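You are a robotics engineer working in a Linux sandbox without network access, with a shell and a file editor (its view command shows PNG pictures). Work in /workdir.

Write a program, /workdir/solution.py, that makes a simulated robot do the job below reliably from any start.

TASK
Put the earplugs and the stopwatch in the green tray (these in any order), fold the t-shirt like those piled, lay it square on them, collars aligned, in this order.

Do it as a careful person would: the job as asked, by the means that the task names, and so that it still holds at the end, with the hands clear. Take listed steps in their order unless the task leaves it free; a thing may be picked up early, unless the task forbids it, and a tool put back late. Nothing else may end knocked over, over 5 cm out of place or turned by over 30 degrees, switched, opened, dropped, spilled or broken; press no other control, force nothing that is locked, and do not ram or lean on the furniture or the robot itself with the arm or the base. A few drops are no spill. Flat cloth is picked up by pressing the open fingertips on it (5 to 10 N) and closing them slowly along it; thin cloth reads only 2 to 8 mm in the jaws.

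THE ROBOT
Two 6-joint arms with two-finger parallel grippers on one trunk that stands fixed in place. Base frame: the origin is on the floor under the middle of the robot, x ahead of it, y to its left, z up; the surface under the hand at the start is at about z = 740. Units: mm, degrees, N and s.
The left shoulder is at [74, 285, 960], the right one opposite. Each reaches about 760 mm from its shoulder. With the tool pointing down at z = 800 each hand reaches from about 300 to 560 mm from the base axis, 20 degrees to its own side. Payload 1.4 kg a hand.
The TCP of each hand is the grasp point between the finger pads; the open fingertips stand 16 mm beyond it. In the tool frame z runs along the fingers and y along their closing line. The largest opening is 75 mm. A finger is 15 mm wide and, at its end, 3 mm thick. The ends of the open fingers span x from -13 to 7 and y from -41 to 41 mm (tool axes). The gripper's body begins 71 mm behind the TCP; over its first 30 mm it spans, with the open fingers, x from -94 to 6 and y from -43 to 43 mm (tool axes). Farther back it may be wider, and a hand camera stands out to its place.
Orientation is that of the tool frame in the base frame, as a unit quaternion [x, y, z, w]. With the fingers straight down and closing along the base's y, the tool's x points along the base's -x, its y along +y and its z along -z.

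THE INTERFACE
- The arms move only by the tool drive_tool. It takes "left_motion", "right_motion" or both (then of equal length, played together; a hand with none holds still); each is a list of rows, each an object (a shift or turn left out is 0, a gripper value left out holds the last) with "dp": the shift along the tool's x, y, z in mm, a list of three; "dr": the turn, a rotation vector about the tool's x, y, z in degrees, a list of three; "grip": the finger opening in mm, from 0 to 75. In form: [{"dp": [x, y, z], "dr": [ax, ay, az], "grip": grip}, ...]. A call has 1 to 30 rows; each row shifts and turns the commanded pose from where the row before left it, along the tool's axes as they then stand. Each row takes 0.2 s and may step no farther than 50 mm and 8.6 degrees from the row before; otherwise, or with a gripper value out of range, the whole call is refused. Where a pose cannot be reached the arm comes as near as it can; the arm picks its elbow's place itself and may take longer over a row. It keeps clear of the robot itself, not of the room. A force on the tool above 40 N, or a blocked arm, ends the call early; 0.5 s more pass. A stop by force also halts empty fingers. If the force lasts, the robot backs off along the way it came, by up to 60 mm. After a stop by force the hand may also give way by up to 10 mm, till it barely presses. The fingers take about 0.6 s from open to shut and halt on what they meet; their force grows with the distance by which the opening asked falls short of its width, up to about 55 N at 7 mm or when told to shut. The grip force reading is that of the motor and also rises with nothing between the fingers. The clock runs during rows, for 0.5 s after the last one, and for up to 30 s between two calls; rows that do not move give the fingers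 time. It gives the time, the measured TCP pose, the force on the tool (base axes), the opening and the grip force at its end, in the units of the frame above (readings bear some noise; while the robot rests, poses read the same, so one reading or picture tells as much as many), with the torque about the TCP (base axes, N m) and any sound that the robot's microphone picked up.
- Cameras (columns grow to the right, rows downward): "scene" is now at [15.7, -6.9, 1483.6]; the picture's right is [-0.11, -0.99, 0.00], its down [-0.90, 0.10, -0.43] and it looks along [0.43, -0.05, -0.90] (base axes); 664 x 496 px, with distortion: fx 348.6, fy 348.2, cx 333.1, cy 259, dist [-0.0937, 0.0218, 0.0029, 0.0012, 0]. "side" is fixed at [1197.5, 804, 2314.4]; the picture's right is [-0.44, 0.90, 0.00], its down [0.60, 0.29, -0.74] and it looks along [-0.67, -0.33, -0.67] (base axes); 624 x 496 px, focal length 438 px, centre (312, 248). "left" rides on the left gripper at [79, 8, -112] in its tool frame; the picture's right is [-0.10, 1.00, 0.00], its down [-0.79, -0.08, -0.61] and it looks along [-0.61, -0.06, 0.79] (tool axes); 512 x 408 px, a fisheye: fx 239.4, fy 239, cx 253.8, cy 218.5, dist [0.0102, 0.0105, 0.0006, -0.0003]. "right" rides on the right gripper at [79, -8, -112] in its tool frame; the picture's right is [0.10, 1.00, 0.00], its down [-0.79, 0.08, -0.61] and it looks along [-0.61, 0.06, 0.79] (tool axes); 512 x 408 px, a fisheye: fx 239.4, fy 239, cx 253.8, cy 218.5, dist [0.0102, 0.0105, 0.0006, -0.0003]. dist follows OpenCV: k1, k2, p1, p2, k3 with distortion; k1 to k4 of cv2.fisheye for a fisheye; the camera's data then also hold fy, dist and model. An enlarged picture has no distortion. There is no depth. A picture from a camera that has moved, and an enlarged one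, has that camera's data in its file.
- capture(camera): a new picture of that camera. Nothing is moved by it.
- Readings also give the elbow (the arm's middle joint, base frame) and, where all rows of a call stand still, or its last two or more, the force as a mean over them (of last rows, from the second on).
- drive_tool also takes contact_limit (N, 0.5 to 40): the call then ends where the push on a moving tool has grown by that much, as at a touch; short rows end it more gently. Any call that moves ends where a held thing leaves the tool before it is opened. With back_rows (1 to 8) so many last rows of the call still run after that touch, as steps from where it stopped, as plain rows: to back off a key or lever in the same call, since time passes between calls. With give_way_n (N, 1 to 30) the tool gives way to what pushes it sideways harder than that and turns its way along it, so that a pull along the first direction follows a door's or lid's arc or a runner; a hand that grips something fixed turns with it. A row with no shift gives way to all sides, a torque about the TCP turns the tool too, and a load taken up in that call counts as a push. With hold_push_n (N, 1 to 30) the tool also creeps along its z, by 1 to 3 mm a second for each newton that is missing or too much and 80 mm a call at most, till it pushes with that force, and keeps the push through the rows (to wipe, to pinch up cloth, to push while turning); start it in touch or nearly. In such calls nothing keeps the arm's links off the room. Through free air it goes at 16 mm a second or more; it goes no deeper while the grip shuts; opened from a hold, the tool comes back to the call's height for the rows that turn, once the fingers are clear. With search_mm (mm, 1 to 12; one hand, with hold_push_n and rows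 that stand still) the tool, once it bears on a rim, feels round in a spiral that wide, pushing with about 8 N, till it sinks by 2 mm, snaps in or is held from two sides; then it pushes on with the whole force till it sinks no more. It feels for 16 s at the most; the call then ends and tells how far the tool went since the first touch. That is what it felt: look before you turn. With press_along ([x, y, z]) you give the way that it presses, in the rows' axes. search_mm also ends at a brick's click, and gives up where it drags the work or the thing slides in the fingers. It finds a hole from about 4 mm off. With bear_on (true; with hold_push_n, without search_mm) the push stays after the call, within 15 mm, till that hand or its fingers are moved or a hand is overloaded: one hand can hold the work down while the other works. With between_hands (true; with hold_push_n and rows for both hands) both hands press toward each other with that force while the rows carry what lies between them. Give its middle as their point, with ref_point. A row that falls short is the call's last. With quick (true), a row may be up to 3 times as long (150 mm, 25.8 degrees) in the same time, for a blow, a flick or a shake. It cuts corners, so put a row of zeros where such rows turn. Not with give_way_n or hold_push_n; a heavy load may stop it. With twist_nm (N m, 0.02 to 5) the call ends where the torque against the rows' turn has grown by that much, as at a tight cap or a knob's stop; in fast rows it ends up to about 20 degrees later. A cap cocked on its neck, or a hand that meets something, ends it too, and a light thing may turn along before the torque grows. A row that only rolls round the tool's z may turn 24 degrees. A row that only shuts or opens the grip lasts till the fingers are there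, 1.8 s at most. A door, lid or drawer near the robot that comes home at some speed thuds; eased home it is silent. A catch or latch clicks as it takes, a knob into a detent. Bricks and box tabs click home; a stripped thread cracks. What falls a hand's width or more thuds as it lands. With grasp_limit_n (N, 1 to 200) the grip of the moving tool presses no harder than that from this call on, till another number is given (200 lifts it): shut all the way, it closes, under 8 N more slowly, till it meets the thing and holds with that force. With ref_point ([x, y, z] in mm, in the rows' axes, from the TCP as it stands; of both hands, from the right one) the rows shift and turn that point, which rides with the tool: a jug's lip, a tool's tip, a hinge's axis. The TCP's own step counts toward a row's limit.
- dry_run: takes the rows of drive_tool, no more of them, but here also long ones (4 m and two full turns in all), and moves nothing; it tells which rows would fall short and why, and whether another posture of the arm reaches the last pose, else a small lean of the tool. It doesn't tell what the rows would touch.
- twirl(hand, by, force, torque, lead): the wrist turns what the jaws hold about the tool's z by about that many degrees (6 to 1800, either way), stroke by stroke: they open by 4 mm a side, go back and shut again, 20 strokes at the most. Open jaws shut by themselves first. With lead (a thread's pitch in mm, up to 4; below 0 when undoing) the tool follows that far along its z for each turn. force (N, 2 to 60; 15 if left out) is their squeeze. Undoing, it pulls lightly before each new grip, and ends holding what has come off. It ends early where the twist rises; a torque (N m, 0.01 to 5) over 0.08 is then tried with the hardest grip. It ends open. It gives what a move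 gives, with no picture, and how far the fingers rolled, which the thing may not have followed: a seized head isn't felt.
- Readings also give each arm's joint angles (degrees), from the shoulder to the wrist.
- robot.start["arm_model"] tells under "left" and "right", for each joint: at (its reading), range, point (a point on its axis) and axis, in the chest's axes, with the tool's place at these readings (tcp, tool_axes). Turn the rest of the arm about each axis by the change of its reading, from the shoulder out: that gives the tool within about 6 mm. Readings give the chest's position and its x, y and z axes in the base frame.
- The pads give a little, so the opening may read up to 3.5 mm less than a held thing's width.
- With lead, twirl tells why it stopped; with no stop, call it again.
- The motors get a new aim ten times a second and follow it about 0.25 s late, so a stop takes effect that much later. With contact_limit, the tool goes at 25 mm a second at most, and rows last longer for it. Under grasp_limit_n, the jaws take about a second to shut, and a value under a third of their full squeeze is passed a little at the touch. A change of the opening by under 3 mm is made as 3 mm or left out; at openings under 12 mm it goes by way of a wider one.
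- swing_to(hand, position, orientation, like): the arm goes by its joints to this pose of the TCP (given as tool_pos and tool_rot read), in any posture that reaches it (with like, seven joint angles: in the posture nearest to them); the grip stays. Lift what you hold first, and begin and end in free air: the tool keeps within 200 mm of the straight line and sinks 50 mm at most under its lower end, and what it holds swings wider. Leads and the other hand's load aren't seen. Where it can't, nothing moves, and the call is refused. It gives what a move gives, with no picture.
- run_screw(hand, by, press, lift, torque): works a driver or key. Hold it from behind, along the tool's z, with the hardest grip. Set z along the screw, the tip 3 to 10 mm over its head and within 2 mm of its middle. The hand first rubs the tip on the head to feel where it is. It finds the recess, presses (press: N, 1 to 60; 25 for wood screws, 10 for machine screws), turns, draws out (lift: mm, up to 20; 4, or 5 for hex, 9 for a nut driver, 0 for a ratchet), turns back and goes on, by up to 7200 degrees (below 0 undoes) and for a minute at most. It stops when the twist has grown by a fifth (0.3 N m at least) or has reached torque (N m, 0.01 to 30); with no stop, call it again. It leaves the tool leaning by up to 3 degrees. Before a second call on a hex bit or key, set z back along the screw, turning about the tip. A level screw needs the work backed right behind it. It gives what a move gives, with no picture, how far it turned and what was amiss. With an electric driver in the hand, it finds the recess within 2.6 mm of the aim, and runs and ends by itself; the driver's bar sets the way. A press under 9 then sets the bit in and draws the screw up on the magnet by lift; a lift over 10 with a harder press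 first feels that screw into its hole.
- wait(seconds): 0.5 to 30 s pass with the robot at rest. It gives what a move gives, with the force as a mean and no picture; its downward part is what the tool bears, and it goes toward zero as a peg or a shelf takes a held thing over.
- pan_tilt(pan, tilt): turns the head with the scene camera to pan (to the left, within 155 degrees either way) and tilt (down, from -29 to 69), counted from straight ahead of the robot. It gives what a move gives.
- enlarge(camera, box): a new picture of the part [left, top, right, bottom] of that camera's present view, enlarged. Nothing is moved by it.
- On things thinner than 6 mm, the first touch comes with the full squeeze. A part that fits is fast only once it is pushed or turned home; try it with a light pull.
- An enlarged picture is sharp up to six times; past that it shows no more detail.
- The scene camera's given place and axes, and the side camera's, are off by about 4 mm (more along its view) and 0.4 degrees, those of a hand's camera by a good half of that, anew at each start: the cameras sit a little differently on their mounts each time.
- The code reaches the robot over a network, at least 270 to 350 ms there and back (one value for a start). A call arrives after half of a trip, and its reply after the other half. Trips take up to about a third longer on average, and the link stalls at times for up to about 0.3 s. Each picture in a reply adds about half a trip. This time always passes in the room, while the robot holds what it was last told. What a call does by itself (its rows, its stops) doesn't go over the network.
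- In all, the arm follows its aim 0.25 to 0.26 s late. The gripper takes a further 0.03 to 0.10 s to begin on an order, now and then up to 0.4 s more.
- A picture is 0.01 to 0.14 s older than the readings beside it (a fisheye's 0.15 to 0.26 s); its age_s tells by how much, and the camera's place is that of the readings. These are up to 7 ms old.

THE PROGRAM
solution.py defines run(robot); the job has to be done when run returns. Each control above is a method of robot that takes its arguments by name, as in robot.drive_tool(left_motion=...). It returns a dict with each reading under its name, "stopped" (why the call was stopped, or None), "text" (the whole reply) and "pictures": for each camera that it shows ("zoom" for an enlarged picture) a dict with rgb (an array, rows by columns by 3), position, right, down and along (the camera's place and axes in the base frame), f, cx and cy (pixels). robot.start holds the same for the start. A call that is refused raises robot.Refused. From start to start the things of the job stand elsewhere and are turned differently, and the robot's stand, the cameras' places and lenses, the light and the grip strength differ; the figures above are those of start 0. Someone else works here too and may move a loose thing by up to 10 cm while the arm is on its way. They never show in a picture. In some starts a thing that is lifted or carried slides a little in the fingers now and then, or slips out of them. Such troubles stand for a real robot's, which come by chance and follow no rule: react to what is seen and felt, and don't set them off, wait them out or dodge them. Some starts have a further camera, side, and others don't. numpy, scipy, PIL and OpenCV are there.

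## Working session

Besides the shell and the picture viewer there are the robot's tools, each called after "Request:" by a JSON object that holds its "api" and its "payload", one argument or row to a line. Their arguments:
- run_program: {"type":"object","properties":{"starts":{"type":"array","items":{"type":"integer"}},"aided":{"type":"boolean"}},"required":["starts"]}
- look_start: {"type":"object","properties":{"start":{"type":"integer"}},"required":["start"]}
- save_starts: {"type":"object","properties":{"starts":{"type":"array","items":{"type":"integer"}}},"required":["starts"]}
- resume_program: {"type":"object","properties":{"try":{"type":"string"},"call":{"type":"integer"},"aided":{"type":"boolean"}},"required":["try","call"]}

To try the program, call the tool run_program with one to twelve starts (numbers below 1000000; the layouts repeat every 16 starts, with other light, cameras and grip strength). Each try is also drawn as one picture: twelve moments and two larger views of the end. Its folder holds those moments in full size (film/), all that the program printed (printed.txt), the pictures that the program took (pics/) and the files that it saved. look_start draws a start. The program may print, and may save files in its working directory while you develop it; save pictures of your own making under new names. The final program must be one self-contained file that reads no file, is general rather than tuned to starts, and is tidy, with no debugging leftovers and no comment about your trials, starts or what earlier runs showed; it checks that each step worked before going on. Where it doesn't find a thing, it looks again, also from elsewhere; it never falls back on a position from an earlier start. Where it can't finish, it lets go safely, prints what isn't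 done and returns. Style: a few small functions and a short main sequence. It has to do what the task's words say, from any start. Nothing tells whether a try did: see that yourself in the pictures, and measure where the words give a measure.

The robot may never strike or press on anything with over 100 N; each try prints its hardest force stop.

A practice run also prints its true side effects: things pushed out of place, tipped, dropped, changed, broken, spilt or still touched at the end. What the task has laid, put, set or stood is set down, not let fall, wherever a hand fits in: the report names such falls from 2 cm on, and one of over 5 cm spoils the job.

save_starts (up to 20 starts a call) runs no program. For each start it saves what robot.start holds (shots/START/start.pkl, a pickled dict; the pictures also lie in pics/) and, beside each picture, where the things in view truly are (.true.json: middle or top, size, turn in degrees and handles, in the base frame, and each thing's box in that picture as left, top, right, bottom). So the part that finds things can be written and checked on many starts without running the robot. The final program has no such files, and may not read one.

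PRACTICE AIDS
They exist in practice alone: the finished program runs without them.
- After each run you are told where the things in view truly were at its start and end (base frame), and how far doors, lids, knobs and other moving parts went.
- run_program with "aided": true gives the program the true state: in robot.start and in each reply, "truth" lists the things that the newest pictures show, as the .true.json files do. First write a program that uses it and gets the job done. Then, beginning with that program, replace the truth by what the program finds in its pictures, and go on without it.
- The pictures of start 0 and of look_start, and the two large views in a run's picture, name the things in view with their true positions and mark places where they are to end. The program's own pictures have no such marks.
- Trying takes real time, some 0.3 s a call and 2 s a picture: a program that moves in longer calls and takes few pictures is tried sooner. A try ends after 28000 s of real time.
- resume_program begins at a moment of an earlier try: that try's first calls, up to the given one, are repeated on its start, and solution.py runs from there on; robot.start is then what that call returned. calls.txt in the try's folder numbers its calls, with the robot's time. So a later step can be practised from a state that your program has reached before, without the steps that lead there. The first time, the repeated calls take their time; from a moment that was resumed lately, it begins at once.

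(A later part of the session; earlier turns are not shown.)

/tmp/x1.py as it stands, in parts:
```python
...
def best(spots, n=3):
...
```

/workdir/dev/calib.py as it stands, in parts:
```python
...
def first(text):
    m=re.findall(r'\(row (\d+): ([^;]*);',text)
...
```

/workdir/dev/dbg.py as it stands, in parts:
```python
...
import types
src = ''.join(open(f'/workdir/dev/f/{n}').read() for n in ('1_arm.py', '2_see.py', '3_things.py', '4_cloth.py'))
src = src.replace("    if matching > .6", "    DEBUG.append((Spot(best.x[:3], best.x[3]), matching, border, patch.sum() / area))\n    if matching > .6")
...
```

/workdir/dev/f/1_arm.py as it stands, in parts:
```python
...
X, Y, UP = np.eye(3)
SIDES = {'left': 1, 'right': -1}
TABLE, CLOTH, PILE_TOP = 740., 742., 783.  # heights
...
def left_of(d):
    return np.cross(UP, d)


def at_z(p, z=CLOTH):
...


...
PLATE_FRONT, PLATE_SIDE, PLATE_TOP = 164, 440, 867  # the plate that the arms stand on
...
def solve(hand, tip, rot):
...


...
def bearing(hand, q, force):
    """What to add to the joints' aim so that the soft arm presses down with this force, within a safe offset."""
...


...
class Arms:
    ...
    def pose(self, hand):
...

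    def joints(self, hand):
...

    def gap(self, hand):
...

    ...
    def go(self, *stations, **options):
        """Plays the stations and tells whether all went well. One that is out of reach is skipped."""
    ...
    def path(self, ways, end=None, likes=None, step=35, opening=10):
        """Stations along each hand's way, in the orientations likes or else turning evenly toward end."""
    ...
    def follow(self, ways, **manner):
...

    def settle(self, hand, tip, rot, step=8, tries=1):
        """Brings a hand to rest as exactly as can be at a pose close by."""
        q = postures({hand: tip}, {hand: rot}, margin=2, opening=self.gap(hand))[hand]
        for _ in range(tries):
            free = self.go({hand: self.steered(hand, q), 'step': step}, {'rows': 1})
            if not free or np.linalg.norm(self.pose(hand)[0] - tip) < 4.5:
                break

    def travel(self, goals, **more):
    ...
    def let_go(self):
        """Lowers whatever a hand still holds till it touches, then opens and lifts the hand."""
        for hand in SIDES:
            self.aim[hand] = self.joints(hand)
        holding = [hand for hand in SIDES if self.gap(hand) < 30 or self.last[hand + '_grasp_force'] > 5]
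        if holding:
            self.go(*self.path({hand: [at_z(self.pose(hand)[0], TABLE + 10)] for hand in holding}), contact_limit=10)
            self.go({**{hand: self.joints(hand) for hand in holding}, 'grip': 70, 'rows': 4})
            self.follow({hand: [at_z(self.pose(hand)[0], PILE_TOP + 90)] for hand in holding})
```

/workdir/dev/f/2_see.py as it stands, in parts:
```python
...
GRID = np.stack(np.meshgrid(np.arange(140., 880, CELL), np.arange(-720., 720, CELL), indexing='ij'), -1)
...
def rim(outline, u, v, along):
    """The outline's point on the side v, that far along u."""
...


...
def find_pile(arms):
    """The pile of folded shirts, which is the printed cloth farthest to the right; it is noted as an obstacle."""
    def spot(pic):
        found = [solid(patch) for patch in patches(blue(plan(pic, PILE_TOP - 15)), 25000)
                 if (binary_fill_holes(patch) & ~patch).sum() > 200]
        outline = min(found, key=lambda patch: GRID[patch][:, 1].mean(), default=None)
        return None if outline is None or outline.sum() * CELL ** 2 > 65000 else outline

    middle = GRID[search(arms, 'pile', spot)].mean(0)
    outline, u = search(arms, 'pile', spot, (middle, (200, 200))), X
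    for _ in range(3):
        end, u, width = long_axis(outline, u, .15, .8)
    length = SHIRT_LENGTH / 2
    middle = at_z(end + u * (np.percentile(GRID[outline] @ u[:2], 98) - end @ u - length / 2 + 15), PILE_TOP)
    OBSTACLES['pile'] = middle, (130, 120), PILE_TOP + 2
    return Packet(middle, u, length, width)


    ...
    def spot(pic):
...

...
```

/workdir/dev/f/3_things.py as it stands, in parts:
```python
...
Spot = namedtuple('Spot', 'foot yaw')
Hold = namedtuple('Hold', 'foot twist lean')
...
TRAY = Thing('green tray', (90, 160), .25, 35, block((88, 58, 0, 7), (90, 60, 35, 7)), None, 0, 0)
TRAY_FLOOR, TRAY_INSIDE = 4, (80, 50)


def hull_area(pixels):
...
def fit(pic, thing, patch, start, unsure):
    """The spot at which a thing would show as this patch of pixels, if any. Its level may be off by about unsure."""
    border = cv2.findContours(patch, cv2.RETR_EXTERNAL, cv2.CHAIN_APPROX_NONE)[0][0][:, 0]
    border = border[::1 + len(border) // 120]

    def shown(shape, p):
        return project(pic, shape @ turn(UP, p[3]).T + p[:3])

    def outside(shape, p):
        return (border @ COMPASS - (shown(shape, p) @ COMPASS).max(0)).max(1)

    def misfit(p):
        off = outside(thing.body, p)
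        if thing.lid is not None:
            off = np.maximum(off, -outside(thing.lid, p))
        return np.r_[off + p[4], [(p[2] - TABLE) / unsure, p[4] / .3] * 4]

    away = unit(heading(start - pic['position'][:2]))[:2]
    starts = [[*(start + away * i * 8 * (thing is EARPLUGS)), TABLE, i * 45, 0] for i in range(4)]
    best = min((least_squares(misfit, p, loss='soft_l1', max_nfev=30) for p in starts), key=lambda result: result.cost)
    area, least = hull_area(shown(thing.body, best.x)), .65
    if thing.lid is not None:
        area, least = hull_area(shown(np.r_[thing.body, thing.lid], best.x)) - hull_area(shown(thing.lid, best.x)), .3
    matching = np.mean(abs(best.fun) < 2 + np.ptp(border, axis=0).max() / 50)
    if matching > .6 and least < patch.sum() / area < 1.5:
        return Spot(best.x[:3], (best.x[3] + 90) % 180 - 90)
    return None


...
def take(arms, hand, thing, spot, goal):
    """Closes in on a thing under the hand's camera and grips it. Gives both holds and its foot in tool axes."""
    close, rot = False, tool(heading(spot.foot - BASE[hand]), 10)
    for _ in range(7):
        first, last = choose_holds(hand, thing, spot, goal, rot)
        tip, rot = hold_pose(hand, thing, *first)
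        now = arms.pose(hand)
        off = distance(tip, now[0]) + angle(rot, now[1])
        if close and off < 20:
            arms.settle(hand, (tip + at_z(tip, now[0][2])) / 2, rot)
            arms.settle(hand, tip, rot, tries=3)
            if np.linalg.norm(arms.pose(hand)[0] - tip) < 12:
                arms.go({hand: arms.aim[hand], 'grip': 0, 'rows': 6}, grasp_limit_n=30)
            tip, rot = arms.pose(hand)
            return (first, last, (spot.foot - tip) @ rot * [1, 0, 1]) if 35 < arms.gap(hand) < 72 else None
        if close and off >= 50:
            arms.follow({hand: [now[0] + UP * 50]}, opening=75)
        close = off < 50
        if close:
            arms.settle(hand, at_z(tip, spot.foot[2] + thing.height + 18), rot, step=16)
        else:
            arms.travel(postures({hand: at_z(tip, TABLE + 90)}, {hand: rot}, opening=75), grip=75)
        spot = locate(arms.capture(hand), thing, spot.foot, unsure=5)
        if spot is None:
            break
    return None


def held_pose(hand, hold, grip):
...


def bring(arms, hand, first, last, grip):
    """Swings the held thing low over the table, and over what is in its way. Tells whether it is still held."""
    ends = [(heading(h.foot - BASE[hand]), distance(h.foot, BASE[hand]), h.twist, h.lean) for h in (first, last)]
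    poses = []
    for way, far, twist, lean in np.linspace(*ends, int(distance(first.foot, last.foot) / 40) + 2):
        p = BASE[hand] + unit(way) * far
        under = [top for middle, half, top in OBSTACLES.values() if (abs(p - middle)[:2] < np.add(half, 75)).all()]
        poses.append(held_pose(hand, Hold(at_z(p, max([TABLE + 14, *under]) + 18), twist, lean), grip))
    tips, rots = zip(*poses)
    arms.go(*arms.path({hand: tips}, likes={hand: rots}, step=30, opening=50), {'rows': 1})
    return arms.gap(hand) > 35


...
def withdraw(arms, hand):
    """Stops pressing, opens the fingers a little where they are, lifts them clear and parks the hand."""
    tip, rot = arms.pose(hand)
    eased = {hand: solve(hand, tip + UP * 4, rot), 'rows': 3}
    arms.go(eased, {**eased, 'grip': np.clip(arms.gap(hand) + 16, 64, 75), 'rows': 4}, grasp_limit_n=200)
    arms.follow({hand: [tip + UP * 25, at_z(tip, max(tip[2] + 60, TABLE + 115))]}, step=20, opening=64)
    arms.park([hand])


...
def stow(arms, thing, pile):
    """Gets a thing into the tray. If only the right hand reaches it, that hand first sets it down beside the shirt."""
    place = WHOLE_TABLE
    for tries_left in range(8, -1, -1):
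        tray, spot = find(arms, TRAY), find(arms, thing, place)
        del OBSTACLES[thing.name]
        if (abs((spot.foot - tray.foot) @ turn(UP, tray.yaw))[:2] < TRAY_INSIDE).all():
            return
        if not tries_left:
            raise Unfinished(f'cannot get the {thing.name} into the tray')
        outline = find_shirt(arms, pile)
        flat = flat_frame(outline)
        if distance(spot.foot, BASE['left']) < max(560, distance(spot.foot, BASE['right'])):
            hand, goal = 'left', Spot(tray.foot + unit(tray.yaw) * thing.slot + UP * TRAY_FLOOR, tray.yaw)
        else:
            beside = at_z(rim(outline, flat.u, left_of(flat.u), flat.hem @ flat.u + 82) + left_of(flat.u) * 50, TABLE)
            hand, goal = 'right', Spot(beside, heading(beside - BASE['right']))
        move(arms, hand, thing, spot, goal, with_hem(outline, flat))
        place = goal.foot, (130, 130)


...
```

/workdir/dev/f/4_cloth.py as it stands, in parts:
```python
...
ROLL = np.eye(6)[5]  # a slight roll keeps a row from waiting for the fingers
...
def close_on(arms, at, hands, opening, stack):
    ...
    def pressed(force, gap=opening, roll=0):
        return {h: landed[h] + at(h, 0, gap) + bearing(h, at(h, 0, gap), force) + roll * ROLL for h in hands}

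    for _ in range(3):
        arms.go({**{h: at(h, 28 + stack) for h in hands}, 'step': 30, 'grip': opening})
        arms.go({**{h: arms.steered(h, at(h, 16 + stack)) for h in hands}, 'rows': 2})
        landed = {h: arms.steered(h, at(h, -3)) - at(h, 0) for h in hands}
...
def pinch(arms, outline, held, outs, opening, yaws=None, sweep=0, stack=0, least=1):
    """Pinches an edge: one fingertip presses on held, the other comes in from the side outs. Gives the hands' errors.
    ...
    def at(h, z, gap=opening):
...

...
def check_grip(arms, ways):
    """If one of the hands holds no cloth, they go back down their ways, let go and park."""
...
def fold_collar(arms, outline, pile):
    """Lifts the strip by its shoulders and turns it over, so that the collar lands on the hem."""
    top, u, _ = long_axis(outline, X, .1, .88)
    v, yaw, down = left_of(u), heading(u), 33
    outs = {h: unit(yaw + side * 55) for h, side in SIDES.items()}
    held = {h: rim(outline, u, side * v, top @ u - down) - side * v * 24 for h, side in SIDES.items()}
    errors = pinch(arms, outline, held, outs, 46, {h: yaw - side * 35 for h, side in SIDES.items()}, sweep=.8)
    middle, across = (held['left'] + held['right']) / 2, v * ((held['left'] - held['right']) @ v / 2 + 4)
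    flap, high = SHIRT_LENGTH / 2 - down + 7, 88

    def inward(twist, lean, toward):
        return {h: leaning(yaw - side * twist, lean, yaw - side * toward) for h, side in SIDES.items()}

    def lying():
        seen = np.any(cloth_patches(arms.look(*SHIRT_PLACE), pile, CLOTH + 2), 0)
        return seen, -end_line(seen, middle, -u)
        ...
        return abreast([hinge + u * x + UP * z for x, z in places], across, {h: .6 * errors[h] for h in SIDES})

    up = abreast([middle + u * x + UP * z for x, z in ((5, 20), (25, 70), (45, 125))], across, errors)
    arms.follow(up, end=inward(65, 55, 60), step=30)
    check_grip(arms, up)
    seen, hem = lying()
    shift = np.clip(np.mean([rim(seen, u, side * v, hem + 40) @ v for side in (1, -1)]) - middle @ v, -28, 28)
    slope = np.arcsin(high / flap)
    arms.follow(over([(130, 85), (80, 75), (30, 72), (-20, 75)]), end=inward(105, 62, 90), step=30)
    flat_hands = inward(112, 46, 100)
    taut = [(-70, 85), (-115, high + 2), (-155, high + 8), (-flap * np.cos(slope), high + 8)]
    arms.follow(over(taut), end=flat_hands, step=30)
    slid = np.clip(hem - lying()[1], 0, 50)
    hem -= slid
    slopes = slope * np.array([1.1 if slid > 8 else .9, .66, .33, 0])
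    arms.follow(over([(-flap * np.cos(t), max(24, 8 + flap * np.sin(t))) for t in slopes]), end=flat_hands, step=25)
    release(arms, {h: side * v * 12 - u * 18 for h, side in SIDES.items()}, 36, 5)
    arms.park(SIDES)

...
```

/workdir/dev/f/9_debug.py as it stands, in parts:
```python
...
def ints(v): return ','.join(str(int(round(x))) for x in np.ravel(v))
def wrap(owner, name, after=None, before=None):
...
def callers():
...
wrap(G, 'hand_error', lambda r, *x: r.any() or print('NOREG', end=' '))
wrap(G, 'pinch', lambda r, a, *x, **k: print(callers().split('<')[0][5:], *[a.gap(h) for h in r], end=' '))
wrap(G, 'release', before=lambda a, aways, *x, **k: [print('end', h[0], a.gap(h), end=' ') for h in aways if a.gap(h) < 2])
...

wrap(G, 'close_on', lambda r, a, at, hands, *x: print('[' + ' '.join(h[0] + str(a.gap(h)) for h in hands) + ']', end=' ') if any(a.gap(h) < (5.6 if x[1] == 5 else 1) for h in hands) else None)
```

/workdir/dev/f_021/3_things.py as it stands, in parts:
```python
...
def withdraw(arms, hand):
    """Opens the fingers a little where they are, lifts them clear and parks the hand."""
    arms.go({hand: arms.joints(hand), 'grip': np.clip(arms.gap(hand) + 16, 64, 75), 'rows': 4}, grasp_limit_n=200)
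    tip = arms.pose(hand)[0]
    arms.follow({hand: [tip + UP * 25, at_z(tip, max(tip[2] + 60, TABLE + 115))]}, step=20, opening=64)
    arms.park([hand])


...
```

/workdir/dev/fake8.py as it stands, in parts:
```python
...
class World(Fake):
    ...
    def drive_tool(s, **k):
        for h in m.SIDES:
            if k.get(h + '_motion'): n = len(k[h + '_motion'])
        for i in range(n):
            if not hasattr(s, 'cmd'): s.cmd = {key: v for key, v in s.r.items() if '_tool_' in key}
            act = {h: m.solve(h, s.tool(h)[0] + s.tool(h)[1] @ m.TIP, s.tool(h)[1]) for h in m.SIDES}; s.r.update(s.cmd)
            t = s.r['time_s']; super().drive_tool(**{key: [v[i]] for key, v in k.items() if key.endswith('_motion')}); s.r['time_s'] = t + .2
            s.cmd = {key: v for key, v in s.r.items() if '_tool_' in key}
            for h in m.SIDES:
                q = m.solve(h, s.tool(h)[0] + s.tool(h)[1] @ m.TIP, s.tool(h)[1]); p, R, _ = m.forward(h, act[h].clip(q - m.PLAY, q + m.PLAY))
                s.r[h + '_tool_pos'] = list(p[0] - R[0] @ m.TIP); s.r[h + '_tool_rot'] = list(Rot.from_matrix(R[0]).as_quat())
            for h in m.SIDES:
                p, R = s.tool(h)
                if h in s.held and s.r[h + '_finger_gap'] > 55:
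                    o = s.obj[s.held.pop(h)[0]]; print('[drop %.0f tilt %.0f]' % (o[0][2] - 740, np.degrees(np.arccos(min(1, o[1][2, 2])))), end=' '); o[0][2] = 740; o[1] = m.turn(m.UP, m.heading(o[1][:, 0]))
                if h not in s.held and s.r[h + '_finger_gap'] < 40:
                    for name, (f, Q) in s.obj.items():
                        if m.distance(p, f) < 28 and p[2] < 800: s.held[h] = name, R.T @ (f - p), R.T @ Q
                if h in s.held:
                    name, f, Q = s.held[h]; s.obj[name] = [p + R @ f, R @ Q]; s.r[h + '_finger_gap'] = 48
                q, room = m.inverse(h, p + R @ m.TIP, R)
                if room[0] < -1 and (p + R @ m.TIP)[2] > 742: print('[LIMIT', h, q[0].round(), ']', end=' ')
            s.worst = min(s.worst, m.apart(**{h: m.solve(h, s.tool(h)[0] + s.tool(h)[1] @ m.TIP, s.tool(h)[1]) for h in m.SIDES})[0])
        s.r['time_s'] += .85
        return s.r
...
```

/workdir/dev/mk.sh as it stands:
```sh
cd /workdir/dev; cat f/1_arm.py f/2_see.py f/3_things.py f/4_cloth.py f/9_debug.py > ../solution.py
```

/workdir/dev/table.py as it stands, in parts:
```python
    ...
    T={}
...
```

View /workdir/view/a.png

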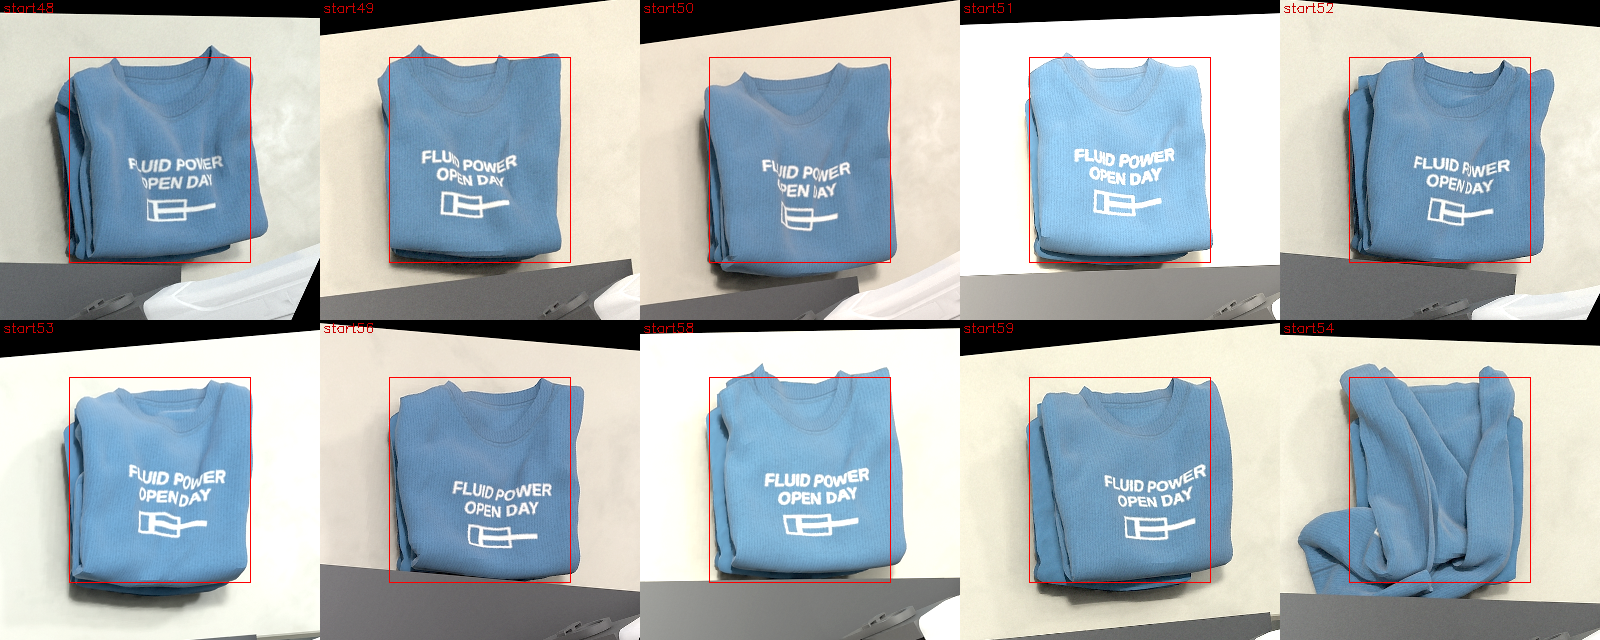

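```bash
cd /workdir/dev; cp -r f f_023; python - <<'E'
def sub(f, a, b):
    s = open('f/' + f).read(); assert s.count(a) == 1, (f, a, s.count(a)); open('f/' + f, 'w').write(s.replace(a, b))
A, S, T, C = '1_arm.py', '2_see.py', '3_things.py', '4_cloth.py'
sub(A, '''"""Brings a hand to rest as exactly as can be at a pose close by."""''', '''"""Brings a hand to rest as exactly as can be at a pose close by, unless it lands on something first."""''')
sub(A, """            if not free or np.linalg.norm(self.pose(hand)[0] - tip) < 4.5:
                break
""", '''            if not free or self.last[hand + '_force'][2] > 8 or np.linalg.norm(self.pose(hand)[0] - tip) < 4.5:
                break

    def set_grip(self, hand, opening, force):
        """Stops pressing down and works the fingers where they are. Tells whether they hold something."""
        tip, rot = self.pose(hand)
        eased = {hand: solve(hand, tip + UP * 4, rot), 'rows': 3}
        self.go(eased, {**eased, 'grip': opening, 'rows': 4 if opening else 6}, grasp_limit_n=force)
        return self.holding(hand)

    def holding(self, hand):
        return self.gap(hand) > 35 and self.last[hand + '_grasp_force'] > 5
''')
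sub(A, """        holding = [hand for hand in SIDES if self.gap(hand) < 30 or self.last[hand + '_grasp_force'] > 5]
        if holding:
            self.go(*self.path({hand: [at_z(self.pose(hand)[0], TABLE + 10)] for hand in holding}), contact_limit=10)
            self.go({**{hand: self.joints(hand) for hand in holding}, 'grip': 70, 'rows': 4})
            self.follow({hand: [at_z(self.pose(hand)[0], PILE_TOP + 90)] for hand in holding})
""", """        shut = [hand for hand in SIDES if self.gap(hand) < 30 or self.holding(hand)]
        if shut:
            self.go(*self.path({hand: [at_z(self.pose(hand)[0], TABLE + 10)] for hand in shut}), contact_limit=10)
            for hand in shut:
                self.set_grip(hand, 70, 200)
            self.follow({hand: [at_z(self.pose(hand)[0], PILE_TOP + 90)] for hand in shut})
""")
sub(T, """            if np.linalg.norm(arms.pose(hand)[0] - tip) < 12:
                arms.go({hand: arms.aim[hand], 'grip': 0, 'rows': 6}, grasp_limit_n=30)
            tip, rot = arms.pose(hand)
            return (first, last, (spot.foot - tip) @ rot * [1, 0, 1]) if 35 < arms.gap(hand) < 72 else None
""", """            if np.linalg.norm(arms.pose(hand)[0] - tip) > 12 or not arms.set_grip(hand, 0, 30):
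                break
            tip, rot = arms.pose(hand)
            return first, last, (spot.foot - tip) @ rot * [1, 0, 1]
""")
sub(T, """        return Spot(best.x[:3], (best.x[3] + 90) % 180 - 90)
""", """        return Spot(at_z(best.x, .6 * best.x[2] + .4 * TABLE), (best.x[3] + 90) % 180 - 90)
""")
sub(T, """        poses.append(held_pose(hand, Hold(at_z(p, max([TABLE + 14, *under]) + 18), twist, lean), grip))
""", """        poses.append(held_pose(hand, Hold(at_z(p, max([TABLE + 14, *under]) + SPARE[hand]), twist, lean), grip))
""")
sub(T, "TRAY_FLOOR, TRAY_INSIDE = 4, (80, 50)\n", "TRAY_FLOOR, TRAY_INSIDE = 4, (80, 50)\nSPARE = {'left': 18, 'right': 36}  # room under a carried thing; the right arm stretches farther and sags more\n")
sub(T, "    return arms.gap(hand) > 35\n", "    return arms.holding(hand)\n")
sub(T, '''    """Stops pressing, opens the fingers a little where they are, lifts them clear and parks the hand."""
    tip, rot = arms.pose(hand)
    eased = {hand: solve(hand, tip + UP * 4, rot), 'rows': 3}
    arms.go(eased, {**eased, 'grip': np.clip(arms.gap(hand) + 16, 64, 75), 'rows': 4}, grasp_limit_n=200)
''', '''    """Opens the fingers a little where they are, lifts them clear and parks the hand."""
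    arms.set_grip(hand, np.clip(arms.gap(hand) + 16, 64, 75), 200)
    tip = arms.pose(hand)[0]
''')
sub(T, """            beside = at_z(rim(outline, flat.u, left_of(flat.u), flat.hem @ flat.u + 82) + left_of(flat.u) * 50, TABLE)
""", """            v, along = left_of(flat.u), flat.hem @ flat.u + max(82, PLATE_FRONT + 118 - flat.hem[0])
            beside = at_z(rim(outline, flat.u, v, along) + v * 54, TABLE)
""")
sub(S, """    middle = at_z(end + u * (np.percentile(GRID[outline] @ u[:2], 98) - end @ u - length / 2 + 15), PILE_TOP)
""", """    back = end @ u - np.percentile(GRID[outline] @ u[:2], 98) + length / 2 - 15
    middle = at_z(end - u * back + left_of(u) * 4, PILE_TOP)
""")
sub(C, """        return {h: landed[h] + at(h, 0, gap) + bearing(h, at(h, 0, gap), force) + roll * ROLL for h in hands}

    for _ in range(3):
        arms.go({**{h: at(h, 28 + stack) for h in hands}, 'step': 30, 'grip': opening})
""", """        q = {h: at(h, 0, gap) for h in hands}
        return {h: landed[h] + q[h] + share * bearing(h, q[h], force) + roll * ROLL for h in hands}

    for share in (1, .85, .7):
        arms.go(*[{**{h: at(h, z + stack) for h in hands}, 'step': 30, 'grip': opening} for z in (60, 28)])
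""")
sub(C, """    errors = pinch(arms, outline, held, outs, 46, {h: yaw - side * 35 for h, side in SIDES.items()}, sweep=.8)
""", """    yaws = {h: yaw - side * 35 for h, side in SIDES.items()}
    errors = pinch(arms, outline, held, outs, 46, yaws, sweep=.8, least=2.2)
""")
sub(C, """(-20, 75)]), end=inward(105, 62, 90), step=30)
""", """(-20, 75)]), end=inward(105, 62, 90), step=30)
    check_grip(arms, up)
""")
D = '9_debug.py'
sub(D, "wrap(G, 'pinch', lambda r, a, *x, **k: print(callers().split('<')[0][5:], *[a.gap(h) for h in r], end=' '))",
 "wrap(G, 'pinch', lambda r, a, *x, **k: print(callers().split('<')[0][5:], *[a.gap(h) for h in r], *([ints(e) for e in r.values()] if k.get('stack') == 5 else []), end=' '))")
sub(D, "(5.6 if x[1] == 5 else 1)", "(5.6 if x[1] == 5 else 2.2)")
E
grep -n "grasp_force" fake.py fake8.py
```

```text
(no output)
```

```bash
cd /workdir/dev; sed -i "s/^                if h in s.held:$/                s.r[h + '_grasp_force'] = 28 * (h in s.held)\n                if h in s.held:/" fake8.py; sh mk.sh; python fake8.py 10 7 | cut -c1-200; cat f/[1-4]*.py | awk 'length>120'
```

```text
== 10
pile 306,-279,-1,199 see -1,-1,0/48 see 0,0,0/48 | r stop 518,-434 64,46>0,46 gap 48 off 0,0,0 put 274,308,740 off -3,-9,-22 F 0
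[drop -22 tilt 2] see 0,-1,1/71 see 0,0,0/71 | l stop 271,299 72,14>-20,14 gap 48 off -1,0,0 put 542,469,741 off -4,-2,-14 F -1
[drop -14 tilt 1] see 0,0,0 see -7,-1,3 | r earp 760,-222 0,58>0,58 gap 48 off 0,0,0 put 274,308,740 off -3,-8,-22 F 0
[drop -25 tilt 2] see 0,-1,0 see 0,0,0 | l earp 273,304 0,0>-24,0 gap 48 off 0,0,0 put 467,472,742 off -1,-1,-12 F -1
[drop -10 tilt 0] sleeve 4 sleeve 4 strip 205 collar 4 4 
packet 414,49,-180,231,210 _round 4 
packet 335,89,-13,232,211 pile 306,-279,-1,199 [l4 r4] [l4 r4] [l4 r4] [l4 r4]  4 4 -1,0,2 0,-1,1 
packet 304,-287,-2,228,202 
T 309 cpu 37 apart 41 {'jar': array([-40.,   1.,   0.]), 'sw': array([34., -3.,  0.])}

== 7
pile 306,-374,10,200 see 0,0,0 see 1,0,-1 | r earp 561,-399 0,24>0,24 gap 48 off 0,0,0 put 274,209,740 off -3,-6,-16 F 0
[drop -15 tilt 1] see 0,0,0 see 0,0,0 | l earp 271,201 0,0>-12,0 gap 48 off 0,0,0 put 466,371,740 off -1,-1,-12 F 0
[drop -11 tilt 0] see -1,0,1/-0 see 1,0,-1/1 | r stop 697,-322 4,44>0,44 gap 48 off 0,0,0 put 274,209,740 off -4,-9,-19 F 0
[drop -18 tilt 2] see 0,0,0/65 see 0,0,0/65 | l stop 271,200 -88,8>-8,8 gap 48 off 0,0,0 put 542,370,740 off -3,0,-13 F 0
[drop -13 tilt 1] sleeve 4 sleeve 4 strip 205 collar 4 4 
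packet 414,-51,179,233,211 _round 4 
packet 335,-11,-12,232,210 pile 306,-374,10,200 [l4 r4] [l4 r4] [l4 r4] [l4 r4]  4 4 0,0,1 0,-1,1 
packet 305,-384,11,229,199 
T 307 cpu 42 apart 36 {'jar': array([-41.,   0.,   0.]), 'sw': array([34.,  0.,  0.])}
```

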